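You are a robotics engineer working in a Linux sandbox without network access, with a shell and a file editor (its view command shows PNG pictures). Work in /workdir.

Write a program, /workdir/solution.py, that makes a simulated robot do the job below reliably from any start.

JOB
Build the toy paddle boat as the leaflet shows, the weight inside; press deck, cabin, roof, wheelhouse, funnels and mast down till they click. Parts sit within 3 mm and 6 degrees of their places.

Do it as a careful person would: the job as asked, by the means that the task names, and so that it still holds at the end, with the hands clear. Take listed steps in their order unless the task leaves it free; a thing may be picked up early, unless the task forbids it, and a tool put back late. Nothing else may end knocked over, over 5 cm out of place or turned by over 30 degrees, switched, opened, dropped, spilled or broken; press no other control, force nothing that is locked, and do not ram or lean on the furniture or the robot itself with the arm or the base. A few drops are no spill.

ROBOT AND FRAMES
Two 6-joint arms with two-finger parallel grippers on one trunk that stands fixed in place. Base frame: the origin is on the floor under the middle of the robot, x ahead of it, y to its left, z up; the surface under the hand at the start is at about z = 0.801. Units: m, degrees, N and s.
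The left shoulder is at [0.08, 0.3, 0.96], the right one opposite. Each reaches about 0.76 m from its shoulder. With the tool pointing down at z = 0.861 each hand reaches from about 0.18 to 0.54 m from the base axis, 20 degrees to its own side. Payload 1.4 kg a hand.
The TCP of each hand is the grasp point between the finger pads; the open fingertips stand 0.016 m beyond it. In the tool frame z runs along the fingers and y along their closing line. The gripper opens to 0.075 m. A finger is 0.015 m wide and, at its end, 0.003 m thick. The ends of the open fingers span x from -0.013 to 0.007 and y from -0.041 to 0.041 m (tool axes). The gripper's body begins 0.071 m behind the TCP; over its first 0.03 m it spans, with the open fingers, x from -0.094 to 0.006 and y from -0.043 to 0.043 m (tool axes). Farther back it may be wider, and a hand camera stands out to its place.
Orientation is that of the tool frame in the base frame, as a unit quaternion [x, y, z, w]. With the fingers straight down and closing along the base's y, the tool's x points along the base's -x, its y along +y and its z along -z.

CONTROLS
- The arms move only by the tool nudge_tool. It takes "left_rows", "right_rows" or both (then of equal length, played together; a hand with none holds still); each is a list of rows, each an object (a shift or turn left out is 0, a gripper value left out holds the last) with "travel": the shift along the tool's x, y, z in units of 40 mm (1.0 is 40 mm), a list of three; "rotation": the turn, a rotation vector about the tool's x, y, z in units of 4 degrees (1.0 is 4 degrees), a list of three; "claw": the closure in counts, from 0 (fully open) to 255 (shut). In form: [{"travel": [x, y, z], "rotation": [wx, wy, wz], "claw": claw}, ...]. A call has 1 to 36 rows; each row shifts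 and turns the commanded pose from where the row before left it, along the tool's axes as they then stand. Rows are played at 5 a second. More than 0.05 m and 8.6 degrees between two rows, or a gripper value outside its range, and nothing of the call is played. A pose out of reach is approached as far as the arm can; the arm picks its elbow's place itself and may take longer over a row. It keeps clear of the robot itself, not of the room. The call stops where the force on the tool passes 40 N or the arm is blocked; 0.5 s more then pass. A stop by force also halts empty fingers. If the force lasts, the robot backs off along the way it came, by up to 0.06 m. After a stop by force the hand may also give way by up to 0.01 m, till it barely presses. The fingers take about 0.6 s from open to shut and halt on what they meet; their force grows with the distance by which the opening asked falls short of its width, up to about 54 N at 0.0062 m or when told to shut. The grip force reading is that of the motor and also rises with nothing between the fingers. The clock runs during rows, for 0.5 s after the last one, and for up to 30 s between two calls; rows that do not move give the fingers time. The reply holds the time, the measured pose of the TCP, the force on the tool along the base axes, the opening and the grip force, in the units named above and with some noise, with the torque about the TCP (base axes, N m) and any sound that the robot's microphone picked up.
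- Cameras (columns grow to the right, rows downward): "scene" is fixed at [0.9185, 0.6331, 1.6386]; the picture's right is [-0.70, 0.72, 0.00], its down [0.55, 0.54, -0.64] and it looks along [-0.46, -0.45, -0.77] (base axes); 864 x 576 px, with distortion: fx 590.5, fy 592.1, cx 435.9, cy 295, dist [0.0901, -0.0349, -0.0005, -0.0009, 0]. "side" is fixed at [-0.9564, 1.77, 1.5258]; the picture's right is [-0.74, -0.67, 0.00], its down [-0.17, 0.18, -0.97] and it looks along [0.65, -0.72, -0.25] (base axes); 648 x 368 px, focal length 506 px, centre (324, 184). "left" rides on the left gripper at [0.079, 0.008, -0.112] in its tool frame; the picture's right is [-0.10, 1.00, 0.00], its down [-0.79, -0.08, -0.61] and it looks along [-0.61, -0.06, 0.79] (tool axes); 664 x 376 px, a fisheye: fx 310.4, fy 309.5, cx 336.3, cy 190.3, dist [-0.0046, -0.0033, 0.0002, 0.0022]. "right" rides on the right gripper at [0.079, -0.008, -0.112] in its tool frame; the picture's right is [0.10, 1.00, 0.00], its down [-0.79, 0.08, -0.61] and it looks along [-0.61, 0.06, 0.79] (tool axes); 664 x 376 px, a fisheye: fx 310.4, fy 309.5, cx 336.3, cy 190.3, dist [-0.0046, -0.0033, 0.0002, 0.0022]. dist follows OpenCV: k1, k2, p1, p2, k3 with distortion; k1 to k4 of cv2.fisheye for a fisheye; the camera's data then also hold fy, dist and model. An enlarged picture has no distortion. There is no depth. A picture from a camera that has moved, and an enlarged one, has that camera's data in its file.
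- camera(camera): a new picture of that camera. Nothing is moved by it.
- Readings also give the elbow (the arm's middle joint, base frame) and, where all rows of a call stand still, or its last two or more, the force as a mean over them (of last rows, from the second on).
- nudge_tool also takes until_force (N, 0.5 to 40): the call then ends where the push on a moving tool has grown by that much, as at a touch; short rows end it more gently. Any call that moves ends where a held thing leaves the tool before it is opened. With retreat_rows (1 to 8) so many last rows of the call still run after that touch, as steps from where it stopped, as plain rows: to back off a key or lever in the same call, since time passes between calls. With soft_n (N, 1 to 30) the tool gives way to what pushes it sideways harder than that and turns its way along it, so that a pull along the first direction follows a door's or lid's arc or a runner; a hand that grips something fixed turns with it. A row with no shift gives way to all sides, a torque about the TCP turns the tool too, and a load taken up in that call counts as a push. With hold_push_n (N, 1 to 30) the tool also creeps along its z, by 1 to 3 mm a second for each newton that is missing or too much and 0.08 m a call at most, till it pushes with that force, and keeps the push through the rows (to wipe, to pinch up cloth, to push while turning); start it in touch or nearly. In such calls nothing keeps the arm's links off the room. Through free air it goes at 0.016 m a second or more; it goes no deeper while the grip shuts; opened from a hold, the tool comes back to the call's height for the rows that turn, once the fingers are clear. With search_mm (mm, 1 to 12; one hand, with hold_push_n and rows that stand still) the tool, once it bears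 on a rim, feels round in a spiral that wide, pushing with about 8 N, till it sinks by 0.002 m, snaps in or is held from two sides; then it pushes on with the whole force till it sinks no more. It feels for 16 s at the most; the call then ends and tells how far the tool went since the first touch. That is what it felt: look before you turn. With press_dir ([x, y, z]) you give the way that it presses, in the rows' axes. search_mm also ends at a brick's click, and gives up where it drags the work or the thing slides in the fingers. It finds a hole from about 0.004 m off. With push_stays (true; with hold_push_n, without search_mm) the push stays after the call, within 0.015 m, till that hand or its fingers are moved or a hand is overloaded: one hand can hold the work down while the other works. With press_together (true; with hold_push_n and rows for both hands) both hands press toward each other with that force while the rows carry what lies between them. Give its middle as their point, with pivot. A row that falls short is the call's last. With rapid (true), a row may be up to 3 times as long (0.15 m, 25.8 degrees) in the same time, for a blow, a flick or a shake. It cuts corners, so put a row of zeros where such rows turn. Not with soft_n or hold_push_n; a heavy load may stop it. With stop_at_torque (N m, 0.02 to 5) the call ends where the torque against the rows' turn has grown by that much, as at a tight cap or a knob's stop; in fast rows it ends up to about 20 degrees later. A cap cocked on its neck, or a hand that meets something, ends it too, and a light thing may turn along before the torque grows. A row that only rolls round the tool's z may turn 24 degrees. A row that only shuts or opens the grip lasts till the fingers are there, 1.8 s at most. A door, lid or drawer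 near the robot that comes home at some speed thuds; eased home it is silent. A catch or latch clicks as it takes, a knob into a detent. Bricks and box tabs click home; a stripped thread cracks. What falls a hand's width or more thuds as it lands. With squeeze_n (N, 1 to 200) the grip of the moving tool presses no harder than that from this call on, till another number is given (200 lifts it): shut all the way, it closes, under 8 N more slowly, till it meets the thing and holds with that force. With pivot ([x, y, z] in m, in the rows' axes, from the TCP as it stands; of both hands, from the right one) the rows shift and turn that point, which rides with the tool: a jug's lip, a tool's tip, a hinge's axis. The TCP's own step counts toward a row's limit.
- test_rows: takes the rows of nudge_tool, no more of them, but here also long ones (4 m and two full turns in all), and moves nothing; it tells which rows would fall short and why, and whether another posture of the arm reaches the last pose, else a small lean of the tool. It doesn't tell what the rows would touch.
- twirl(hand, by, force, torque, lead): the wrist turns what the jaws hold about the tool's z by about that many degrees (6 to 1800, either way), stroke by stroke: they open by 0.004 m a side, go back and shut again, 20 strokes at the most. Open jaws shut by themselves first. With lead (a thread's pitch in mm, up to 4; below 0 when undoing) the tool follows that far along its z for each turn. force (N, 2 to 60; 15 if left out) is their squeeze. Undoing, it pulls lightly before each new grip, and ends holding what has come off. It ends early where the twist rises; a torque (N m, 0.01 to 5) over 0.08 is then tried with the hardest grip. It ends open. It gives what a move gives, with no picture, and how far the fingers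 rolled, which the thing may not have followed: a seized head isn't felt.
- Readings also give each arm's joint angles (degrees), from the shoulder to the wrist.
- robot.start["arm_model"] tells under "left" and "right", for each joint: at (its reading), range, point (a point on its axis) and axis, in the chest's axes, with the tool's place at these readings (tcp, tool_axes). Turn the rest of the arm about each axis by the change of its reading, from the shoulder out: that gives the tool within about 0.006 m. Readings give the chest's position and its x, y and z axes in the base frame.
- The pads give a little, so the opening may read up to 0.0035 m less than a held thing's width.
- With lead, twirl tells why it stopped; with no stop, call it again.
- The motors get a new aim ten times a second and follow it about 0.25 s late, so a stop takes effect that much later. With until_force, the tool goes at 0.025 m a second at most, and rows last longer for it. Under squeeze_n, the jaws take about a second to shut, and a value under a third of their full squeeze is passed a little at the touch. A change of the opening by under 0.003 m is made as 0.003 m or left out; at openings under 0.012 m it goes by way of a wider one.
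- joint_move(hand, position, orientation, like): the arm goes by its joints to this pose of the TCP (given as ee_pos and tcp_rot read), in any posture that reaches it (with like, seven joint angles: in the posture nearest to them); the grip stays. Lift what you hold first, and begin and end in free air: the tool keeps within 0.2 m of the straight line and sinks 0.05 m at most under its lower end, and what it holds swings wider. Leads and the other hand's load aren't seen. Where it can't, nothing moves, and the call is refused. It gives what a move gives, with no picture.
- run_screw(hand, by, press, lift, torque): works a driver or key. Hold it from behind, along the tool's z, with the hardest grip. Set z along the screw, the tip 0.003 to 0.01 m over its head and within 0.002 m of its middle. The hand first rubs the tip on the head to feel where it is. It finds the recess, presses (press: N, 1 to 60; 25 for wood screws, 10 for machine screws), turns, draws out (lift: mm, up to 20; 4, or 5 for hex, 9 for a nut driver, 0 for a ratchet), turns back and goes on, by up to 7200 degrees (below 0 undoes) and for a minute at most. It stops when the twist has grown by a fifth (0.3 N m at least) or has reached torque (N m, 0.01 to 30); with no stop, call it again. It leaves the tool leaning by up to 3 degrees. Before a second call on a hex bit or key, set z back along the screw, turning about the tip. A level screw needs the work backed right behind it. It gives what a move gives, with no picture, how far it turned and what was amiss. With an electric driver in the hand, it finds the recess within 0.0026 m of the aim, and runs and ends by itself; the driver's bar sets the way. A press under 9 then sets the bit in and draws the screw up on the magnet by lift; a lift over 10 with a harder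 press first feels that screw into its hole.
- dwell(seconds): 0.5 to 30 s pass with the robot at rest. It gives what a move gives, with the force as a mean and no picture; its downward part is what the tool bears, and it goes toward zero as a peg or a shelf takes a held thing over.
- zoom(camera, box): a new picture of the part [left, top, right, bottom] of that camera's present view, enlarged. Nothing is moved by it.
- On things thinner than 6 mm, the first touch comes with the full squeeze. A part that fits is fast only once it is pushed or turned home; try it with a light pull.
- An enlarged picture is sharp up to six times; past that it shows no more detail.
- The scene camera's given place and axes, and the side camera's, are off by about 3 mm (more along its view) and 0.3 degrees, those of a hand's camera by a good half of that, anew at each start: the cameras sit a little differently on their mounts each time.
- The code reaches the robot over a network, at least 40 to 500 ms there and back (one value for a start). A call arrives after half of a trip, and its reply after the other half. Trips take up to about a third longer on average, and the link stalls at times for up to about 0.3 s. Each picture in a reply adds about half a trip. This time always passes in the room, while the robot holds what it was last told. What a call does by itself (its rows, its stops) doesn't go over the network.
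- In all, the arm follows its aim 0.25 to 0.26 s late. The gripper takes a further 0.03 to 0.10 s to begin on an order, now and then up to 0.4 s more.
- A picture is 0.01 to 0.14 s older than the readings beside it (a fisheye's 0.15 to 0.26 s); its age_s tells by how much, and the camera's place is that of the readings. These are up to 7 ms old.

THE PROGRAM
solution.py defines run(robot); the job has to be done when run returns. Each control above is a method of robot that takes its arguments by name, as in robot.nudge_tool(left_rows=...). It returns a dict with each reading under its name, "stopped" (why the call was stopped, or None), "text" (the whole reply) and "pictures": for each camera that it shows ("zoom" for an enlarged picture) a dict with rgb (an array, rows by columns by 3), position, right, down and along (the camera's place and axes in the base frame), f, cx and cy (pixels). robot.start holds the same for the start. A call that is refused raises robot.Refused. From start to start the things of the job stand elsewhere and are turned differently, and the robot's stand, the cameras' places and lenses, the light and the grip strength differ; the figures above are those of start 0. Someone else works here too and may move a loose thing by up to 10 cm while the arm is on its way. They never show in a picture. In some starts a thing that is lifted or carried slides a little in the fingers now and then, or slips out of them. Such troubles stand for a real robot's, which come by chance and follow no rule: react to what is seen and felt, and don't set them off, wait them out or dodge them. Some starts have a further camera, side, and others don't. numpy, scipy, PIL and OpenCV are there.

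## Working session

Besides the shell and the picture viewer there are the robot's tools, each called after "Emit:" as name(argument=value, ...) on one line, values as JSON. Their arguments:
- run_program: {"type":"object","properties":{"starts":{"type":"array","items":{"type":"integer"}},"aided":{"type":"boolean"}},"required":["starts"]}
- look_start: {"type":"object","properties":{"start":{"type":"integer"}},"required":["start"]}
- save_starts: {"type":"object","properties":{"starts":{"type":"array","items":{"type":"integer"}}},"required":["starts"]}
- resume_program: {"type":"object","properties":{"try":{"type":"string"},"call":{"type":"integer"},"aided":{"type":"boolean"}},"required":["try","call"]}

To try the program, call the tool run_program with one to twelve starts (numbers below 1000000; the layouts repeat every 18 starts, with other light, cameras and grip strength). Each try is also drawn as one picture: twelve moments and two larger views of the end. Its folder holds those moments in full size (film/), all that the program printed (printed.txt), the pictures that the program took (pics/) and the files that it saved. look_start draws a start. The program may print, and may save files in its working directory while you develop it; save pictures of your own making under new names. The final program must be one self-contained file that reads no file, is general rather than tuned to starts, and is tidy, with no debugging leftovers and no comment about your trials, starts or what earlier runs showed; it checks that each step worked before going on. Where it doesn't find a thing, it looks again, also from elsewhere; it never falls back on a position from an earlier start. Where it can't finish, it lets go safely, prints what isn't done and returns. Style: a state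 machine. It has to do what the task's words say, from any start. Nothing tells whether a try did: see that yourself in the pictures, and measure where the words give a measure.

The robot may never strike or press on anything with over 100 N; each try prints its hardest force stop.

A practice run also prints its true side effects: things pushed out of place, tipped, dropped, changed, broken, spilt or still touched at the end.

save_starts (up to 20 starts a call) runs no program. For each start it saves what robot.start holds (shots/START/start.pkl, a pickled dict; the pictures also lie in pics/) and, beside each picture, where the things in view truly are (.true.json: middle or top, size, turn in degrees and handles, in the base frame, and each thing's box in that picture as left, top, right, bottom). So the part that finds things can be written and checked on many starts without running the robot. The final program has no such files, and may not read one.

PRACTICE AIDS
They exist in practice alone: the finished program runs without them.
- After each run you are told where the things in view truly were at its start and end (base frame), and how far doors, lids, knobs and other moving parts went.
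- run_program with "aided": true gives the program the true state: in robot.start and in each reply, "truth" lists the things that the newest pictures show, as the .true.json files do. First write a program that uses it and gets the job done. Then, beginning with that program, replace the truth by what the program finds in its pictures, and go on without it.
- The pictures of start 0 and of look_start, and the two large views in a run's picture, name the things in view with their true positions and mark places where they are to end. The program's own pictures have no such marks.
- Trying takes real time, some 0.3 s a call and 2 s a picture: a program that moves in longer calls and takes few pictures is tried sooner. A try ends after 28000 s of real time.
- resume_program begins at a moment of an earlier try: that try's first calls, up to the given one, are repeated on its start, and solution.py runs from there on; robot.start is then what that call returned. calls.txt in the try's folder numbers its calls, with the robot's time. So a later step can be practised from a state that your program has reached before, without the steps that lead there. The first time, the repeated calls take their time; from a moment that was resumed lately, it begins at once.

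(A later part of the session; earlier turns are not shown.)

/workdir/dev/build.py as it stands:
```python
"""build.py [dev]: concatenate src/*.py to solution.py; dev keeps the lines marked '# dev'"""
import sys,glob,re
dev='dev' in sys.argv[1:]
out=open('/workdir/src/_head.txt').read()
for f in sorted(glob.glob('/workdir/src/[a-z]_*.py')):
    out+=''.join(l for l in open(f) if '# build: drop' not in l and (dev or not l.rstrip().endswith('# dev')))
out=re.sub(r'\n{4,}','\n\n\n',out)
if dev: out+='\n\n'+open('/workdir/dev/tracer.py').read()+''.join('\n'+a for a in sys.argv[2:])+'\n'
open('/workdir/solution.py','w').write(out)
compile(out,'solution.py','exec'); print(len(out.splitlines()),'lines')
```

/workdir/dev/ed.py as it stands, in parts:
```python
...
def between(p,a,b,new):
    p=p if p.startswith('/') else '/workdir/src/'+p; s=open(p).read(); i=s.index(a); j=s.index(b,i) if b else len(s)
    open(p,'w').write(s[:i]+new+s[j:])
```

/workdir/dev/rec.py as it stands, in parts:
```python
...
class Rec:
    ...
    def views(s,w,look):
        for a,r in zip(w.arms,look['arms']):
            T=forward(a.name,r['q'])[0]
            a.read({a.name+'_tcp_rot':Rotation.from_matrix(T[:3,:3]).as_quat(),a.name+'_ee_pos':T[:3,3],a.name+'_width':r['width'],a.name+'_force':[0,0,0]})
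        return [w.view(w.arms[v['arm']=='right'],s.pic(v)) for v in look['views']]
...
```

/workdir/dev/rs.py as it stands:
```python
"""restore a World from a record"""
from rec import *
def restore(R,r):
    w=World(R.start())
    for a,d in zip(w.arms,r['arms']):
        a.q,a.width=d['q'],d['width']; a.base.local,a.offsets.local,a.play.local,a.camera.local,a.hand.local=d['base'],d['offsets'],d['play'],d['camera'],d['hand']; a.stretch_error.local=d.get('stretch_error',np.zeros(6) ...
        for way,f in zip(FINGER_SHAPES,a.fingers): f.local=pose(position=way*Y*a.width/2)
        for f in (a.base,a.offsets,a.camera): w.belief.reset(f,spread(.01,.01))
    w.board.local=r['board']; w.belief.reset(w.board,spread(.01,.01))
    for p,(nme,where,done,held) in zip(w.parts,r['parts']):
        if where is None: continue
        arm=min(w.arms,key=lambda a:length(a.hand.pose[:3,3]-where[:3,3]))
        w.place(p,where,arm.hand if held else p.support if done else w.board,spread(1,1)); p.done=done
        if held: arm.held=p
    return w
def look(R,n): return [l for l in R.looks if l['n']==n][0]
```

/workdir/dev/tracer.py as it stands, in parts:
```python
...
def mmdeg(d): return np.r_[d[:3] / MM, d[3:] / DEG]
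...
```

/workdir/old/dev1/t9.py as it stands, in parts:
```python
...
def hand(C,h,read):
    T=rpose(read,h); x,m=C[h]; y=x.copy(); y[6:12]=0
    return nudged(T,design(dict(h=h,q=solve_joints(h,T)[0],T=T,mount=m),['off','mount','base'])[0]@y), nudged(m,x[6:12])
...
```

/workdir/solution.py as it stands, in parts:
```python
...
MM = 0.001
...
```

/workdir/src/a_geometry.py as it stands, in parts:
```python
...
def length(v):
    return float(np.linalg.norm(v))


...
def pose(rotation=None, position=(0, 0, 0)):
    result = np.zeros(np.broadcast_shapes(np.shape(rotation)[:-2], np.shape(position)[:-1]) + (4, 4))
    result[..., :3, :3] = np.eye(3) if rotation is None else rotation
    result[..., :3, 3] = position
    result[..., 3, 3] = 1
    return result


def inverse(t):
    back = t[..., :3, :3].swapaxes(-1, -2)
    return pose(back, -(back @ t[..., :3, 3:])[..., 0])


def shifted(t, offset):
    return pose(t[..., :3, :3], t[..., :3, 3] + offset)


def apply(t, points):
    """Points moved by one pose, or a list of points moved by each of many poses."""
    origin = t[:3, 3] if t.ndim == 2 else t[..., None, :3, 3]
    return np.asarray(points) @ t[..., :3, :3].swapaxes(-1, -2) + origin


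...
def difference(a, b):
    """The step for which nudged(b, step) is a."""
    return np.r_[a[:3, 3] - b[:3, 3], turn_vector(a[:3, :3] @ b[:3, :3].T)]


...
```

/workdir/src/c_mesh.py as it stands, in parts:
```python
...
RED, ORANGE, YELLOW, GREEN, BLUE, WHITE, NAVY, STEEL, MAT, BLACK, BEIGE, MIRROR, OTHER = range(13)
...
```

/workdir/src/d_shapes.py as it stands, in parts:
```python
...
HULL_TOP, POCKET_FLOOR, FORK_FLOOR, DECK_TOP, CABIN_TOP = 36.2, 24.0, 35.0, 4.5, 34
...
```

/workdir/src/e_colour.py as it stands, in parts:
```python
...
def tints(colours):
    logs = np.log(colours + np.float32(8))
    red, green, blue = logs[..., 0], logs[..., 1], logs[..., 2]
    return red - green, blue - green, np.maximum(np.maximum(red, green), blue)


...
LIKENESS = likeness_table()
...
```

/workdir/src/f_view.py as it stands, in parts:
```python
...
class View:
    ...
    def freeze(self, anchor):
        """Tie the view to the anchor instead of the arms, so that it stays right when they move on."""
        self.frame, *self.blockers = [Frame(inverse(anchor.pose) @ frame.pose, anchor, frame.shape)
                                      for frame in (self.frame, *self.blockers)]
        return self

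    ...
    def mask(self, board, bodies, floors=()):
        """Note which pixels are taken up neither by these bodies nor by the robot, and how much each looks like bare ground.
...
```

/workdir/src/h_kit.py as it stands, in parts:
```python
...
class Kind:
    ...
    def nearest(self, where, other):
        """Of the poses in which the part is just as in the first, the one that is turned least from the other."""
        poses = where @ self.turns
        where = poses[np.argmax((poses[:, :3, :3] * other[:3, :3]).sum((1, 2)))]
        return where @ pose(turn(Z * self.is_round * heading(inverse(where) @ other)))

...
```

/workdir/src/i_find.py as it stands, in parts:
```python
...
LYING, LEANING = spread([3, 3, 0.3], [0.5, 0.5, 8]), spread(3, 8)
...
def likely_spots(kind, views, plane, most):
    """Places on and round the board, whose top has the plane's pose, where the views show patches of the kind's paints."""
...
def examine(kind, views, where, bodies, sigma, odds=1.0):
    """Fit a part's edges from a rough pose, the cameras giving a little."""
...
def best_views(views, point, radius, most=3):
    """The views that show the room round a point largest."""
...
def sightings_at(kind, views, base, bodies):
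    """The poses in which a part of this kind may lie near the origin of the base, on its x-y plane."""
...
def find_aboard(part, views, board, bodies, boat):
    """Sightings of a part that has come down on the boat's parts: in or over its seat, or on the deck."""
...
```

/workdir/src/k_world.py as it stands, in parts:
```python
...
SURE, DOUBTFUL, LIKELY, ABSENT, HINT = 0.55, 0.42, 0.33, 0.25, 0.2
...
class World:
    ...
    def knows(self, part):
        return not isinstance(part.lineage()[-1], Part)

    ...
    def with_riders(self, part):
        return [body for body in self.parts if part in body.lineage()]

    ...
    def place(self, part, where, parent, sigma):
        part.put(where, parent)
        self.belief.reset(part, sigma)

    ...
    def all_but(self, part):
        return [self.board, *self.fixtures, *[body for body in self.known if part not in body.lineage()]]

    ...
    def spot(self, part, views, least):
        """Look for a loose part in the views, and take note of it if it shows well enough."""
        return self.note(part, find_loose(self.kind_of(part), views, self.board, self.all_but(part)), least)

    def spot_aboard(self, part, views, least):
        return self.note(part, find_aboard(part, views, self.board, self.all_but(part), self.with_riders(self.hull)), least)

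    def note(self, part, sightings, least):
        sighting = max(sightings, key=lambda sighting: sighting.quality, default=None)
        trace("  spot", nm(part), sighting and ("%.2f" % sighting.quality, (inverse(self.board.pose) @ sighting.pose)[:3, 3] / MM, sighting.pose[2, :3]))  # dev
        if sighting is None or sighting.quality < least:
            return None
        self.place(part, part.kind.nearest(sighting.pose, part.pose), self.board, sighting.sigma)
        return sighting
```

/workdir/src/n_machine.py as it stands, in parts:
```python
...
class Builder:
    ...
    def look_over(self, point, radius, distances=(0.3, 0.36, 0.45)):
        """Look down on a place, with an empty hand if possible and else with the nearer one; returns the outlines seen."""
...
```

View /workdir/v/a.png

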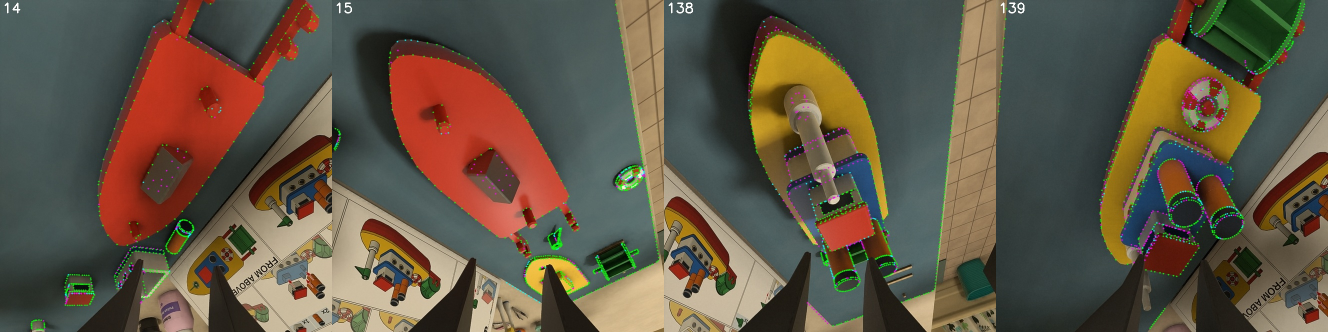

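```bash
cd /workdir && cat > /tmp/e.py <<'E'
import sys; sys.path.insert(0,'/workdir/dev'); from ed import *
between('i_find.py','    seat, sightings = apply(',None,'''    kind, seat = part.kind, apply(inverse(board.pose) @ part.home, part.shape.corners)[:, 2].min()
    near = best_views(views, apply(part.home, kind.shape.centre), kind.shape.radius)
    sightings = [examine(kind, near, shifted(part.home, Z * rise), bodies, LEANING) for rise in np.linspace(0, kind.depth, 4)]
    for height in {round(height, 2) for height in (seat, seat + kind.depth, (HULL_TOP + DECK_TOP) * MM)}:
        plane = shifted(board.pose, Z * height)
        bases = [plane @ pose(position=spot * (1, 1, 0)) for spot in likely_spots(kind, views, plane, 8)]
        for base in [base for base in bases if length(base[:3, 3] - boat[0].centre) < boat[0].shape.radius][:2]:
            sightings += sightings_at(kind, views, base, bodies)
    return sightings
''')
between('n_machine.py','        if part is self.part and world.knows(world.hull)','        places = [','''        if part is self.part and world.knows(world.hull) and length((part.centre - world.hull.centre)[:2]) < 0.13:
            for radius in (0.14, 0.09):
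                self.look_over(apply(part.home, part.shape.centre), radius, (0.25, 0.3, 0.36))
            if not world.spot(part, world.album, SURE):
                world.spot_aboard(part, world.album, LIKELY)
''')
between('k_world.py','    def spot_aboard','    def note','''    def spot_aboard(self, part, views, least):
        """Look for a part on the boat. It may cover so much of the hull that this was taken for gone."""
        if not self.knows(self.hull):
            self.place(self.hull, self.hull.pose, self.board, LYING)
        return self.note(part, find_aboard(part, views, self.board, self.all_but(part), self.with_riders(self.hull)), least)

''')
E
python /tmp/e.py; cd dev; cat > t44.py <<'E'
"""aboard search on records"""
from rs import *
import k_world
k_world.trace=print; k_world.nm=nm
for s,k,ns in ((57,1,(14,15)),(66,1,(14,15)),(67,10,(138,139)),(67,8,(108,109)),(67,6,(82,83)),(67,4,(56,57)),(67,3,(40,41))):
    R=Rec(24,s); w=restore(R,look(R,ns[-1])); V=[]
    for n in ns:
        l=look(R,n); u=restore(R,l); v=R.views(u,l)[0]
        for a,r in zip(u.arms,l['arms']): a.hand.local=r['hand']
        v.freeze(u.board); V.append(v)
    t=time.time(); w.spot_aboard(w.parts[k],V,0); print(s,'%.1fs'%(time.time()-t),mmdeg(difference(w.parts[k].kind.nearest(w.parts[k].pose,w.parts[k].home),w.parts[k].home)))
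E
timeout 200 python t44.py | cut -c1-150
```

```text
  spot weight ('0.21', array([84.61, 75.39, 40.2 ]), array([0., 0., 1.]))
57 0.9s [77.81 88.71 15.49 -0.13  0.13 -0.51]
  spot weight ('0.47', array([  6.76, -18.17,  49.05]), array([ 0.  ,  1.  , -0.01]))
66 1.0s [  2.88  -7.92  24.35  18.77 -88.57  20.45]
  spot mast ('0.34', array([  3.53, -71.57,  44.36]), array([0., 0., 1.]))
67 0.9s [ 0.02  0.03  2.39 -0.18 -0.43  0.  ]
  spot funnel ('0.53', array([17.69, 15.89, 82.94]), array([-0., -0.,  1.]))
67 0.6s [ 0.01 -0.17  1.42  0.23 -0.26 -0.  ]
  spot roof ('0.69', array([ 2.99, -7.95, 69.46]), array([ 0.01, -0.  ,  1.  ]))
67 1.2s [-0.85  1.14  2.49 -0.39  0.32 -0.3 ]
  spot wheel ('0.73', array([ 5.75, 96.06, 39.45]), array([-0.  ,  1.  , -0.01]))
67 0.8s [ 1.62  0.53  0.3   0.01 -0.4   0.4 ]
  spot ring ('0.01', array([ 5.49, 47.86, 52.57]), array([ 0.02, -0.02,  1.  ]))
67 0.2s [ 1.24  0.95 10.65 -1.44  0.99  0.02]
```

```bash
cd /workdir/dev; cat > /tmp/t.py <<'E'
import sys; sys.path.insert(0,'/workdir/dev')
from rs import *
import i_find
R=Rec(24,57); w=restore(R,look(R,15)); V=[]; part=w.parts[1]
for n,px in ((14,(335,360)),(15,(320,355))):
    l=look(R,n); u=restore(R,l); v=R.views(u,l)[0]
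    for a,r in zip(u.arms,l['arms']): a.hand.local=r['hand']
    v.freeze(u.board); V.append(v); v.mask(w.board,[],[w.hull])
    c=(v.rgb[px[1]-4:px[1]+5,px[0]-4:px[0]+5]*v.gain).mean((0,1)); print(c,np.array(tints(c)),LIKENESS[STEEL,v.codes[px[1]-4:px[1]+5,px[0]-4:px[0]+5]].mean(),v.ground[px[1],px[0]])
print([t for k,t in l['truth'].items() if 'weight' in k])
for s in find_aboard(part,V,w.board,w.all_but(part),[w.hull]): print('%.2f %.2f'%(s.edges,s.quality),mmdeg(difference(part.kind.nearest(s.pose,part.home),part.home)))
print(np.array(likely_spots(part.kind,V,shifted(w.board.pose,Z*.04),8))/MM, (inverse(w.board.pose)@part.home)[:3,3]/MM)
E
timeout 100 python /tmp/t.py | cut -c1-220
```

```text
[77.97 67.   51.74] [ 0.14 -0.23  4.45] 0.9878243 0.3
[79.33 61.61 51.4 ] [ 0.23 -0.16  4.47] 0.38538226 1.0
[{'name': 'metal weight', 'centre': [0.413, -0.029, 0.857], 'size': [0.04, 0.02, 0.022], 'yaw': -88.0, 'tilt': 42, 'foot_top_z': [0.842, 0.872]}]
0.35 0.15 [  4.26   0.6    3.39  -1.13 -25.89  -0.47]
0.18 0.07 [ 0.63  1.35  4.04 -0.84 -1.23 -0.63]
0.28 0.11 [-0.35  1.9   2.75  0.82  6.72  1.21]
0.26 0.12 [-3.24  1.49  4.23 -1.05 17.17  0.09]
0.14 0.07 [  4.48   3.55  15.25  74.8  -61.15 -63.48]
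0.12 0.05 [  7.52   3.7   15.28  79.03 -52.44 -55.02]
0.22 0.13 [102.58  85.49   5.23   3.17 -89.75   0.17]
0.19 0.13 [89.68 88.48 -4.75 -0.15  0.2  -0.83]
0.19 0.13 [89.51 86.15 -4.79  0.09  0.26  0.11]
0.21 0.12 [102.61  85.79   5.19   2.76 -89.75   0.09]
0.20 0.12 [102.11  85.27   5.3    1.08 -89.71  -1.77]
0.18 0.10 [ 88.1  102.9   15.35  86.77  26.4   23.61]
0.13 0.07 [103.86  86.34  -0.96  -3.18 -66.76  14.29]
0.22 0.12 [92.63 86.97  0.69 -2.97  9.5   1.3 ]
0.32 0.21 [77.81 88.71 15.49 -0.13  0.13 -0.51]
0.32 0.18 [79.9  88.84 15.57  0.05  0.15  0.17]
0.23 0.11 [ 91.1   85.23  25.42  -0.95 -89.85  -3.82]
0.15 0.10 [ 64.65 103.92  35.24  86.63  26.77  24.13]
0.17 0.09 [ 83.94  88.72  25.28   9.18 -89.34   6.29]
0.15 0.09 [ 79.32  97.32  35.16  77.01 -56.63 -59.08]
0.29 0.14 [ 84.03  86.42  13.56  -7.7  -11.6   -6.6 ]
0.21 0.10 [ 83.09  88.48  11.52  18.47 -10.95   1.28]
[[  0.  -8.  11.]
 [ 69.  82.  11.]
 [ 81. -77.  11.]
 [ 81. -44.  11.]
 [123. 250.  11.]
 [-90. 292.  11.]
 [ 30. 295.  11.]
 [ 69.  49.  11.]] [  3.83 -10.62  24.71]
```

```bash
cd /workdir && ls src dev && wc -l src/*.py && timeout 60 python dev/build.py dev && grep -n "INJECT" solution.py | head
```

```text
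dev:
__pycache__
both
build.py
draw.py
ed.py
exp.py
lg
mont.py
old.py
rec.py
rs.py
rw.py
show.py
stats.py
t0.py
t1.py
t13.py
t14.py
t15.py
t16.py
t17.py
t18.py
t19.py
t20.py
t21.py
t22.py
t23.py
t24.py
t25.py
t26.py
t27.py
t28.py
t30.py
t31.py
t32.py
t33.py
t34.py
t35.py
t36.py
t37.py
t38.py
t39.py
t40.py
t41.py
t42.py
t43.py
t44.py
tile.py
tracer.py
truth.py
tune.py

src:
__pycache__
_head.txt
a_geometry.py
b_kinematics.py
c_mesh.py
d_shapes.py
e_colour.py
f_view.py
g_fit.py
h_kit.py
i_find.py
j_arm.py
k_world.py
l_plan.py
m_rig.py
n_machine.py
   102 src/a_geometry.py
    95 src/b_kinematics.py
   192 src/c_mesh.py
   181 src/d_shapes.py
    71 src/e_colour.py
   155 src/f_view.py
   149 src/g_fit.py
   157 src/h_kit.py
   188 src/i_find.py
   130 src/j_arm.py
   164 src/k_world.py
   359 src/l_plan.py
   215 src/m_rig.py
   347 src/n_machine.py
  2505 total
2555 lines
2549:INJECT = {}
2551:    todo, arm = INJECT.get(int(os.getcwd().split('start')[-1]), []), b.transfer.arm
```

```bash
cd /workdir && cat src/_head.txt && cat src/i_find.py
```

```text
"""Builds the toy paddle boat.

The parts are found by fitting their models to pictures from the two hand cameras. The same fits tell how far each hand
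is from where its joints say it is. One hand carries a part while the other watches it meet its seat, and a state machine
works through the leaflet's steps, checking each one before it goes on.
"""

from h_kit import *  # build: drop


# ----------------------------------------------------------------------------
# Finding the board and the parts
# ----------------------------------------------------------------------------

RANDOM = np.random.default_rng(0)
LYING, LEANING = spread([3, 3, 0.3], [0.5, 0.5, 8]), spread(3, 8)


def grid(*axes):
    return np.stack(np.meshgrid(*axes, indexing="ij"), -1)


def cover(views, shape, poses):
    """For each pose: by how much the shape's paints outweigh the ground, how much of it would show, and how much is hidden.

    The sides of steel mirror the ground, so they count only where they speak for it.
    """
    points, paints, shown = shape.patches
    points = apply(poses, points)
    mirrors = (paints == STEEL) & (shown[np.argmax(poses[:, 2, :3] @ DIRECTIONS.T, 1)] < 0.5 * shown.max())
    gain, size, hidden = np.zeros((3, len(poses)))
    for view in views:
        codes, ground, is_open, depth = view.sample(points)
        towards = ((view.eye - points.mean(1))[:, None] @ poses[:, :3, :3])[:, 0]
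        evidence = LIKENESS[paints, codes] - ground
        weight = shown[np.argmax(towards @ DIRECTIONS.T, 1)] * (~mirrors | (evidence > 0)) / depth**2
        gain += (weight * is_open * evidence).sum(1)
        size += (weight * is_open).sum(1)
        hidden += (weight * (1 - is_open)).sum(1)
    return gain, size, hidden


def climb(score, start, middle, sigma, rounds=6, count=50):
    """The best-scoring pose near the start, by drawing turns about the middle and shifts ever closer to the best ones."""
    pivot, mean, best = pose(position=middle), np.zeros(6), np.zeros(6)
    for _ in range(rounds):
        steps = np.vstack([best, mean, mean + RANDOM.normal(size=(count, 6)) * sigma])
        poses = nudged(start @ pivot, steps) @ inverse(pivot)
        scores = score(poses)
        order = np.argsort(-scores)[:count // 6]
        best, mean, sigma = steps[order[0]], steps[order].mean(0), 0.6 * steps[order].std(0) + 0.3 * sigma
    return poses[order[0]], scores[order[0]]


def find_board(views, board):
    """The board's rough pose, from where the views show its mat; None if they show too little of it."""
    cells = grid(np.arange(0.1, 0.85, 0.015), np.arange(-0.9, 0.9, 0.015), [0.81]).reshape(-1, 3)
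    votes = np.zeros(len(cells))
    for view in views:
        view.mask(board, [])
        codes, _, is_open, _ = view.sample(cells)
        votes += is_open * (LIKENESS[MAT, codes] - 0.5 * LIKENESS[OTHER, codes])
    if (votes > 0).sum() < 150:
        return None

    def score(poses):
        return (abs(apply(inverse(poses), cells)[..., :2]) < BOARD_HALF * MM).all(-1) @ votes

    return climb(score, pose(position=np.median(cells[votes > 0], 0)), np.zeros(3), spread([30, 90, 0], [0, 0, 8]), 12, 80)[0]


def ground_height(spots, margin=0):
    """The height of the board, taken as larger by the margin, or of the counter, at places given in the board's axes."""
    return np.where((abs(spots[..., :2]) < BOARD_HALF * MM + margin).all(-1), 0, -BOARD_THICKNESS * MM)


def likely_spots(kind, views, plane, most):
    """Places on and round the board, whose top has the plane's pose, where the views show patches of the kind's paints."""
    pitch, radius = 3 * MM, kind.shape.radius
    cells = grid(np.arange(-0.135, 0.2, pitch), np.arange(-0.56, 0.56, pitch), [apply(kind.rests[0], kind.shape.centre)[2]])[:, :, 0]
    shares, weights = np.zeros((len(kind.paints), *cells.shape[:2])), 3.0
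    for view in views:
        codes, ground, is_open, depth = view.sample(apply(plane, cells))
        shares += is_open / depth**3 * np.maximum(LIKENESS[kind.paints][:, codes] - ground, 0)
        weights += is_open / depth**3
    behind = cells[..., 0] - BOARD_HALF[0] * MM
    shares *= ((behind < 0) | (abs(cells[..., 1]) > LEAFLET_HALF * MM)) / weights * np.clip(1 - behind / 0.09, 0, 1)
    patches = [cv2.GaussianBlur(share, (0, 0), 0.3 * radius / pitch) - 1.2 * cv2.blur(share, (int(3.5 * radius / pitch),) * 2)
               for share in shares]
    votes = np.sqrt(np.maximum(patches, 0)).sum(0) ** 2
    spots, least = [], max(0.03, 0.2 * votes.max())
    while len(spots) < most and votes.max() > least:
        spots.append(cells[np.unravel_index(votes.argmax(), votes.shape)])
        votes[np.linalg.norm(cells - spots[-1], axis=-1) < 1.3 * radius] = 0
    return spots


@dataclass
class Sighting:
    """A pose for a part: how free its fit was, how usual such a pose is, and how well its edges and all of it show."""
    pose: np.ndarray
    sigma: np.ndarray
    odds: float
    edges: float
    quality: float


def examine(kind, views, where, bodies, sigma, odds=1.0):
    """Fit a part's edges from a rough pose, the cameras giving a little."""
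    body, belief = Frame(where, shape=kind.shape), Belief()
    for view in views[1:]:
        belief.reset(view.frame, spread(1, 0.03))
    cameras = belief.save()
    belief.reset(body, sigma)
    edges = agreement(fit(belief, views, [body], bodies + [body]))
    gain, size, hidden = np.ravel(cover(views, kind.shape, body.local[None]))
    belief.restore(cameras)
    paints, in_sight = max(gain / (0.7 * size + 1e-4), -0.5), min(1, 1.5 * size / (hidden + 1e-9))
    return Sighting(body.local, sigma, odds, edges, odds * in_sight * edges * (0.5 + 0.5 * paints))


def best_views(views, point, radius, most=3):
    """The views that show the room round a point largest."""
    def size(view):
        _, _, is_open, depth = view.sample(point + 0.6 * radius * DIRECTIONS)
        return is_open.mean() ** 2 * view.focal / depth.mean()

    ranked = sorted(views, key=size, reverse=True)[:most]
    return [view for view in ranked if size(view) > 0.3 * size(ranked[0])]


def sightings_at(kind, views, base, bodies):
    """The poses in which a part of this kind may lie near the origin of the base, on its x-y plane."""
    shape, guesses, point = kind.shape, [], apply(base @ kind.rests[0], kind.shape.centre)
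    views = best_views(views, point, shape.radius)
    bodies = [body for body in bodies if length(body.centre - point) < body.shape.radius + shape.radius + 0.06]
    reach = min(0.3 * shape.radius, 10 * MM)
    shifts = reach * (np.arange(-3, 4) if shape.radius > 0.04 else np.arange(-1, 2))
    steps = grid(shifts, shifts, [0], [0], [0], np.arange(0, 360, 24) * DEG).reshape(-1, 6)

    def score(poses):
        return cover(views, shape, poses)[0]

    for number, rest in enumerate(kind.rests):
        poses = nudged(base, steps) @ rest
        scores = score(poses)
        for _ in range(1 if kind.is_round and abs(rest[2, 2]) > 0.9 else 2):
            best = scores.argmax()
            where, gain = climb(score, poses[best], shape.centre, np.array([reach / 2, reach / 2, 0, 0, 0, 12 * DEG]), 4, 36)
            guesses.append((gain, where, 0.9 if number else 1))
            scores[abs(wrap(steps[:, 5] - steps[best, 5])) < 70 * DEG] = -np.inf
    least = max(0.7 * max(guess[0] for guess in guesses), 1e-5)
    sightings = [examine(kind, views, where, bodies, LYING, odds) for gain, where, odds in guesses if gain > least]
    sightings.sort(key=lambda sighting: -sighting.quality)
    if not sightings or sightings[0].quality < 0.12:
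        return sightings
    middle = pose(position=apply(sightings[0].pose, shape.centre))
    end_for_end = middle @ pose(turn(Z * math.pi)) @ inverse(middle) @ sightings[0].pose
    sightings.append(examine(kind, views, end_for_end, bodies, LYING, sightings[0].odds))
    sightings.sort(key=lambda sighting: -sighting.quality)
    if sightings[0].quality < 0.7:
        for sighting in sightings[:2]:
            where = climb(score, sighting.pose, shape.centre, spread(3, min(15, 0.4 / shape.radius)), 8)[0]
            sightings.append(examine(kind, views, where, bodies, LEANING, 0.85 * sighting.odds))
    return sightings


def find_loose(kind, views, board, bodies):
    """Sightings of a loose part of this kind among what the known bodies leave unexplained."""
    for view in views:
        view.mask(board, [body for body in bodies if body is not board])
    sightings = []
    for spot in likely_spots(kind, views, board.pose, 6):
        for height in {float(ground_height(spot, margin)) for margin in (-5 * MM, 20 * MM)}:
            for sighting in sightings_at(kind, views, board.pose @ pose(position=np.r_[spot[:2], height]), bodies):
                if ground_height(apply(inverse(board.pose) @ sighting.pose, kind.shape.centre), 3 * MM) == height:
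                    sightings.append(sighting)
        if any(sighting.quality > 0.6 for sighting in sightings):
            break
    return sightings


def find_aboard(part, views, board, bodies, boat):
    """Sightings of a part that has come down on the boat's parts: in or over its seat, or on the deck."""
    for view in views:
        view.mask(board, [body for body in bodies if body not in (board, *boat)], boat)
    kind, seat = part.kind, apply(inverse(board.pose) @ part.home, part.shape.corners)[:, 2].min()
    near = best_views(views, apply(part.home, kind.shape.centre), kind.shape.radius)
    sightings = [examine(kind, near, shifted(part.home, Z * rise), bodies, LEANING) for rise in np.linspace(0, kind.depth, 4)]
    for height in {round(height, 2) for height in (seat, seat + kind.depth, (HULL_TOP + DECK_TOP) * MM)}:
        plane = shifted(board.pose, Z * height)
        bases = [plane @ pose(position=spot * (1, 1, 0)) for spot in likely_spots(kind, views, plane, 8)]
        for base in [base for base in bases if length(base[:3, 3] - boat[0].centre) < boat[0].shape.radius][:2]:
            sightings += sightings_at(kind, views, base, bodies)
    return sightings
```

```bash
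cd /workdir && cat src/n_machine.py
```

```text
from m_rig import *  # build: drop


# ----------------------------------------------------------------------------
# The state machine
# ----------------------------------------------------------------------------

class State(Enum):
    SURVEY = auto()
    CHOOSE = auto()
    SEARCH = auto()
    FETCH = auto()
    SET_DOWN = auto()
    FIT = auto()
    PRESS = auto()
    CHECK = auto()
    RECOVER = auto()
    INSPECT = auto()
    GIVE_UP = auto()
    FINISH = auto()
    END = auto()


AFTER_SETBACK = {State.PRESS: State.CHECK, State.INSPECT: State.FINISH, State.GIVE_UP: State.FINISH, State.FINISH: State.END}
NUDGED = spread([2, 2, 0.5], [1, 1, 3])
SLIDES = grid(range(-16, 17, 8), [0], range(-8, 17, 8)).reshape(-1, 3) * MM
MOST_ATTEMPTS, MOST_PRESSES, MOST_INSPECTIONS = 16, 3, 3


class Builder:
    """Each state is the method of that name, and returns the next state."""

    def __init__(self, robot):
        self.world = World(robot.start)
        self.rig = Rig(robot, self.world)
        self.part = self.transfer = None
        self.attempts = self.inspections = 0
        self.shunned, self.eyes, self.sought = [], [], set()

    @property
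    def lost(self):
        """The missing parts that have not been searched for yet."""
        return [part for part in self.world.missing if part not in self.sought]

    def run(self):
        state = State.SURVEY
        while state is not State.END:
            trace(state.name, self.part and nm(self.part))  # dev
            try:
                state = getattr(self, state.name.lower())()
            except (Setback, self.rig.robot.Refused) as setback:
                trace("SETBACK", setback)  # dev
                print(f"Setback: {setback}")
                state = AFTER_SETBACK.get(state, State.RECOVER)
        self.report()

    def survey(self):
        """Gauge the cameras, find the board and look along it for the parts."""
        world, rig = self.world, self.rig
        if not world.has_board:
            for arm in world.arms:
                rig.slide(arm, shifted(arm.hand.pose, Z * max(0, 1.0 - arm.hand.pose[2, 3])), 0.03)
                rig.follow(arm, np.linspace(arm.aim, lookout(arm, (-8, 20, -25)[self.attempts % 3]), 8)[1:])
                world.gauge_camera(arm, rig.snap(arm, arm.hand.pose[:3, 3], 0.055))
            views = [rig.snap(arm, apply(arm.camera.pose, (0, -0.5, 1)), 2) for arm in world.arms]
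            if not world.locate_board(views):
                raise Setback("the work board is not in view")
            self.spot_all(world.missing[:5], SURE)
        for y in (0.12, 0.37, -0.12, -0.37):
            self.look_over(apply(world.board.pose, (0, y, 0)), 0.18)
        self.spot_all(world.missing, SURE)
        self.confirm(world.missing)
        return State.CHOOSE

    def look_over(self, point, radius, distances=(0.3, 0.36, 0.45)):
        """Look down on a place, with an empty hand if possible and else with the nearer one; returns the outlines seen."""
        world, rig = self.world, self.rig
        for arm in sorted(world.arms, key=lambda arm: bool(arm.held) + length(point - arm_base(arm.name))):
            other = world.other(arm)
            if not other.held and length(other.hand.pose[:3, 3] - point) < 0.3:
                rig.park(other)
            seen_through = [part for part in world.known if radius > 0.1 or length(part.centre - point) < 0.01]
            if rig.aim_camera(arm, point, radius / 2, distances, (45, 57, 69), seen_through, [arm.camera.pose[:3, 3], point - X]):
                return rig.look([arm], point, radius)
        return []

    def spot_all(self, parts, least):
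        return [part for part in parts if self.world.spot(part, self.world.album, least)]

    def confirm(self, parts):
        """Take a close look at whatever may be one of these missing parts."""
        hints = self.spot_all(parts, HINT)
        for part in hints:
            self.world.forget(part)
        for part in hints:
            self.look_over(part.centre, part.shape.radius + 0.05, (0.22, 0.28, 0.36))
            self.spot_all([part], DOUBTFUL)

    def choose(self):
        """Take the leaflet's first open step, and plan the next carry for it."""
        world = self.world
        part = next((part for part in world.parts[1:] if not part.done), None)
        if part is None:
            return State.INSPECT
        if part is not self.part:
            self.part, self.shunned, self.attempts = part, [], 0
        self.attempts += 1
        if self.attempts > MOST_ATTEMPTS:
            return State.GIVE_UP
        self.sought -= {part, world.hull}
        if self.lost:
            return State.SEARCH
        transfer = next_transfer(world, part, self.shunned)
        if transfer is None:
            world.forget(part)
            return State.GIVE_UP if world.holder else State.CHOOSE
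        self.transfer = transfer
        trace("  PLAN", nm(transfer.part), transfer.arm.name, "cost %.1f width %.0f" % (transfer.cost, transfer.grip.width / MM), "to", nm(transfer.onto), np.degrees(np.arccos([-(T @ transfer.grasp)[2, 2] * .9999 for T in (transfer.part.pose, transfer.goal)])), np.array([transfer.opening_before, transfer.opening_after]) / MM)  # dev
        return self.carry() if world.holder else State.FETCH

    def carry(self):
        return State.SET_DOWN if self.transfer.onto is self.world.board else State.FIT

    def search(self):
        """Look for a missing part: on the boat if it was last seen there, and else along the board, the nearest stretch first."""
        world, part = self.world, self.lost[0]
        self.sought.add(part)
        world.album.clear()
        if part is self.part and world.knows(world.hull) and length((part.centre - world.hull.centre)[:2]) < 0.13:
            for radius in (0.14, 0.09):
                self.look_over(apply(part.home, part.shape.centre), radius, (0.25, 0.3, 0.36))
            if not world.spot(part, world.album, SURE):
                world.spot_aboard(part, world.album, LIKELY)
        places = [apply(world.board.pose, (0, y + RANDOM.uniform(-0.03, 0.03), 0)) for y in np.linspace(-0.4, 0.4, 5)]
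        for place in sorted(places, key=lambda place: length(place - part.centre)):
            if not world.knows(part):
                self.look_over(place, 0.18)
                if not world.spot(part, world.album, SURE):
                    self.confirm([part])
        if not world.knows(part):
            world.spot(part, world.album, LIKELY)
        self.spot_all(world.missing, SURE)
        self.sought &= set(world.missing)
        return State.CHOOSE

    def identify(self, part, edges):
        """Spot a loose part anew if it shows poorly. The more attempts have failed, the less is asked of it."""
        world, least = self.world, DOUBTFUL if self.attempts < 5 else ABSENT
        if part.parent is None or part.parent is world.board and part in world.parts_amiss(edges, SURE):
            found = world.spot(part, world.album[-1:], max(agreement(edges_of(part, edges)), least, LIKELY))
            if not found and part in world.parts_amiss(edges, least):
                world.forget(part)
        if world.knows(part):
            world.reconsider(part, world.album[-1:], [])

    def venture(self, tool, start):
        """Travel to where the approach to a pose starts. Should this carry fail, later plans shun that pose."""
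        self.shunned.append(tool)
        self.rig.travel(self.transfer.arm, self.transfer.arm.nearest_joints(start))

    def fetch(self):
        """Come up to the part, looking at it twice on the way, grip it and lift it."""
        world, rig, transfer = self.world, self.rig, self.transfer
        arm, part = transfer.arm, transfer.part
        planned = part.pose @ transfer.grasp
        rig.set_opening(arm, transfer.opening_before)
        self.venture(planned, backed_off(planned))
        world.belief.loosen(part, NUDGED)
        for margin, distances in ((0.06, (0.03, 0.018)), (0.025, (0.008, 0))):
            self.identify(part, rig.look([arm], part.centre, part.shape.radius + margin))
            if not world.knows(part) or part.kind.distance(part.pose, planned @ inverse(transfer.grasp), spread(12, 12)) > 1:
                trace("  MOVED", mmdeg(difference(part.pose @ transfer.grasp, planned)))  # dev
                rig.withdraw(arm, backed_off(self.shunned.pop()))
                return State.CHOOSE
            for distance in distances:
                rig.ease(arm, backed_off(part.pose @ transfer.grasp, distance))
        miss = rig.settle(arm, part.pose @ transfer.grasp)
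        trace("  grasp miss", mmdeg(miss))  # dev
        if max(*abs(miss[:2]), miss[2]) > 4 * MM:
            raise Setback(f"something keeps the hand from the {part.kind.name}")
        rig.set_opening(arm, 0)
        if not transfer.grip.fits(arm.width):
            raise Setback(f"the fingers missed the {part.kind.name}")
        arm.held = part
        in_hand = nudged(np.eye(4), miss * (1, 0, 1, 0, 1, 0)) @ inverse(transfer.grasp)
        world.place(part, arm.hand.pose @ in_hand, arm.hand, spread([1.5, 0.7, 1.5], 2.5))
        if part.presses and transfer.onto is part.support and part.is_near_seat(spread(5, 12)):
            self.eyes = [arm]
            rig.listen()
            return State.PRESS
        rig.withdraw(arm, shifted(arm.hand.pose, Z * 0.035))
        return self.carry()

    def over(self, height):
        """The tool's pose with the held part so high above its goal."""
        if not self.world.knows(self.transfer.onto):
            raise Setback("the boat is not where it was")
        return shifted(self.transfer.goal, Z * height) @ inverse(self.transfer.part.local)

    def let_go(self):
        transfer, arm = self.transfer, self.transfer.arm
        self.rig.release(arm, transfer.opening_after)
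        arm.held = None
        self.world.place(transfer.part, transfer.goal, transfer.onto, spread(1.5, 3))
        self.rig.withdraw(arm, backed_off(arm.hand.pose))

    def set_down(self):
        """Put the held part on a free place on the board."""
        rig, part, arm = self.rig, self.transfer.part, self.transfer.arm
        self.venture(self.over(0), self.over(0.025))
        rig.look([arm], part.centre, 0.15)
        if self.lost:
            return State.CHOOSE
        for height in (12, 4):
            rig.ease(arm, self.over(height * MM))
        rig.slide(arm, self.over(-2 * MM), 0.002)
        self.let_go()
        rig.look([arm], part.centre, part.shape.radius + 0.05)
        return State.CHOOSE

    def fit(self):
        """Line the held part up over its seat, watched by both hands' cameras, and slide it on."""
        world, rig, transfer = self.world, self.rig, self.transfer
        arm, part = transfer.arm, transfer.part
        kind, other = part.kind, world.other(arm)
        self.venture(self.over(kind.drop), self.over(kind.depth + 0.03))
        mouth, radius = transfer.goal[:3, 3] + Z * kind.depth, part.shape.radius + 0.025
        watched = rig.aim_camera(other, mouth + Z * 0.012, 0.012, (0.2, 0.26, 0.33, 0.42), (15, 25, 35, 50), [part], [arm.camera.pose[:3, 3]])
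        self.eyes = [arm, other] if watched else [arm]
        world.belief.loosen(part, spread([2, 0.3, 2], [1, 4, 1]))
        for _ in range(3):
            slid = agreement(edges_of(part, rig.look(self.eyes, mouth, 0.12))) < SURE
            world.reconsider(part, world.album[-len(self.eyes):], arm.hand.pose @ shifted(part.local, SLIDES) if slid else [])
            trace("  in hand", mmdeg(difference(part.local, inverse(transfer.grasp))))  # dev
            if kind.distance(part.local, inverse(transfer.grasp), spread(7, 9)) > 1 or arm.joints(self.over(kind.drop))[1] < -DEG:
                return State.CHOOSE
            inject(self)  # dev
            for height in (18, 12):
                rig.ease(arm, self.over(kind.depth + height * MM))
            rig.look(self.eyes, mouth + Z * 0.015, radius)
            for height in (7, 3):
                rig.ease(arm, self.over(kind.depth + height * MM))
            rig.look(self.eyes, mouth + Z * 0.01, radius)
            miss = difference(part.pose, shifted(transfer.goal, Z * kind.depth))
            trace("  above", mmdeg(miss))  # dev
            if length(miss[:2]) < 2.5 * MM and rig.feel_in(arm, self.over(kind.depth - 7.5 * MM), kind.twist):
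                rig.listen()
                rig.lower(arm, self.over(kind.drop or 3 * MM))
                trace("  down", mmdeg(difference(part.pose, transfer.goal)))  # dev
                return State.PRESS if kind.clicks else State.CHECK
            trace("  AGAIN", mmdeg(difference(part.pose, shifted(transfer.goal, Z * kind.depth))))  # dev
            rig.withdraw(arm, self.over(kind.depth + 0.03))
            world.belief.loosen(part, spread(1, 2))
            world.belief.loosen(world.hull, NUDGED)
        raise Setback(f"the {kind.name} does not go onto its seat")

    def press(self):
        """Press the held part down till it clicks. If something pops loose, ease the part up and press anew."""
        world, rig, arm = self.world, self.rig, self.transfer.arm
        self.part.presses += 1
        room, wound = Room(world, arm), arm.q + FIRM_PUSH * wind_up(arm.name, arm.q)
        if room.arm_gap(wound) < min(0.03, room.arm_gap(wound, False)):
            rig.park(world.other(arm))
            self.eyes = [arm]
        rig.push_down(arm)
        self.part.clicked = rig.snapped and not rig.popped
        for _ in range(2):
            if rig.popped:
                rig.listen()
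                rig.withdraw(arm, self.over(3 * MM))
                rig.push_down(arm)
                self.part.clicked = not rig.popped
        return State.CHECK

    def check(self):
        """Let go, and see whether the part sits as it should."""
        part = self.part
        self.let_go()
        edges = edges_of(part, self.rig.look(self.eyes, part.centre, part.shape.radius + 0.04))
        trace("  CHECKED", nm(part), part.clicked, "%.2f" % agreement(edges), mmdeg(difference(part.pose, self.transfer.goal)), true_place(part))  # dev
        seated = self.world.knows(part) and agreement(edges) > LIKELY and part.is_near_seat(SEATED)
        part.done = part.clicked or seated and (part.presses >= MOST_PRESSES or not part.kind.clicks)
        if part.clicked:
            self.world.place(part, self.transfer.goal, part.support, spread(0.4, 0.7))
        return State.CHOOSE

    def recover(self):
        """Draw the hand back from whatever it met, and see whether it still holds its part."""
        world, rig = self.world, self.rig
        self.attempts += 1
        if self.attempts > MOST_ATTEMPTS:
            return State.GIVE_UP
        if self.transfer is None:
            return State.SURVEY
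        arm, grip, part = self.transfer.arm, self.transfer.grip, self.transfer.part
        rig.send(arm, [{}] * 3)
        if arm.held and grip.fits(arm.width):
            rig.withdraw(arm, shifted(arm.hand.pose, Z * 0.02))
            return State.CHOOSE
        if arm.held:
            arm.held = None
            world.forget(part)
        rig.set_opening(arm, self.transfer.opening_before)
        rig.withdraw(arm, backed_off(arm.hand.pose))
        return State.CHOOSE

    def inspect(self):
        """Look over both ends of the finished boat; a part that has left its seat is an open step again."""
        world = self.world
        self.inspections += 1
        loose = [part for part in world.parts[2:] if not part.clicked]
        for part in loose:
            part.done = False
            world.belief.loosen(part, spread(1, 2))
        for x in (BOW_PEG, STERN_PEG):
            self.look_over(apply(world.hull.pose, (x * MM, 0, 0.07)), 0.09, (0.22, 0.28, 0.36))
        for part in loose:
            part.done = part.parent is part.support and part.is_near_seat(1.2 * SEATED)
            trace("  INSPECTED", nm(part), part.done, true_place(part))  # dev
        return State.FINISH if all(part.done for part in loose) or self.inspections >= MOST_INSPECTIONS else State.CHOOSE

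    def give_up(self):
        """Put down what is still held: on a free place if one is in reach, else on whatever lies under it."""
        world, arm = self.world, self.world.holder
        self.transfer = arm and GripPlanner(world, arm.held, []).by_the_board(lambda place: 0)
        if self.transfer:
            self.set_down()
        return State.FINISH

    def finish(self):
        """Take the hands clear."""
        for arm in self.world.arms:
            if arm.held:
                self.rig.unload(arm)
        for arm in self.world.arms if self.world.has_board else []:
            self.rig.park(arm)
        return State.END

    def report(self):
        parts = self.world.parts[1:]
        faults = [f"the {part.kind.name} is not on its seat" for part in parts if not part.done]
        faults += [f"the {part.kind.name} was not heard to click" for part in parts if part.done and part.kind.clicks > part.clicked]
        print(f"Not done: {'; '.join(faults)}." if faults else "The boat is built.")


def run(robot):
    Builder(robot).run()
```

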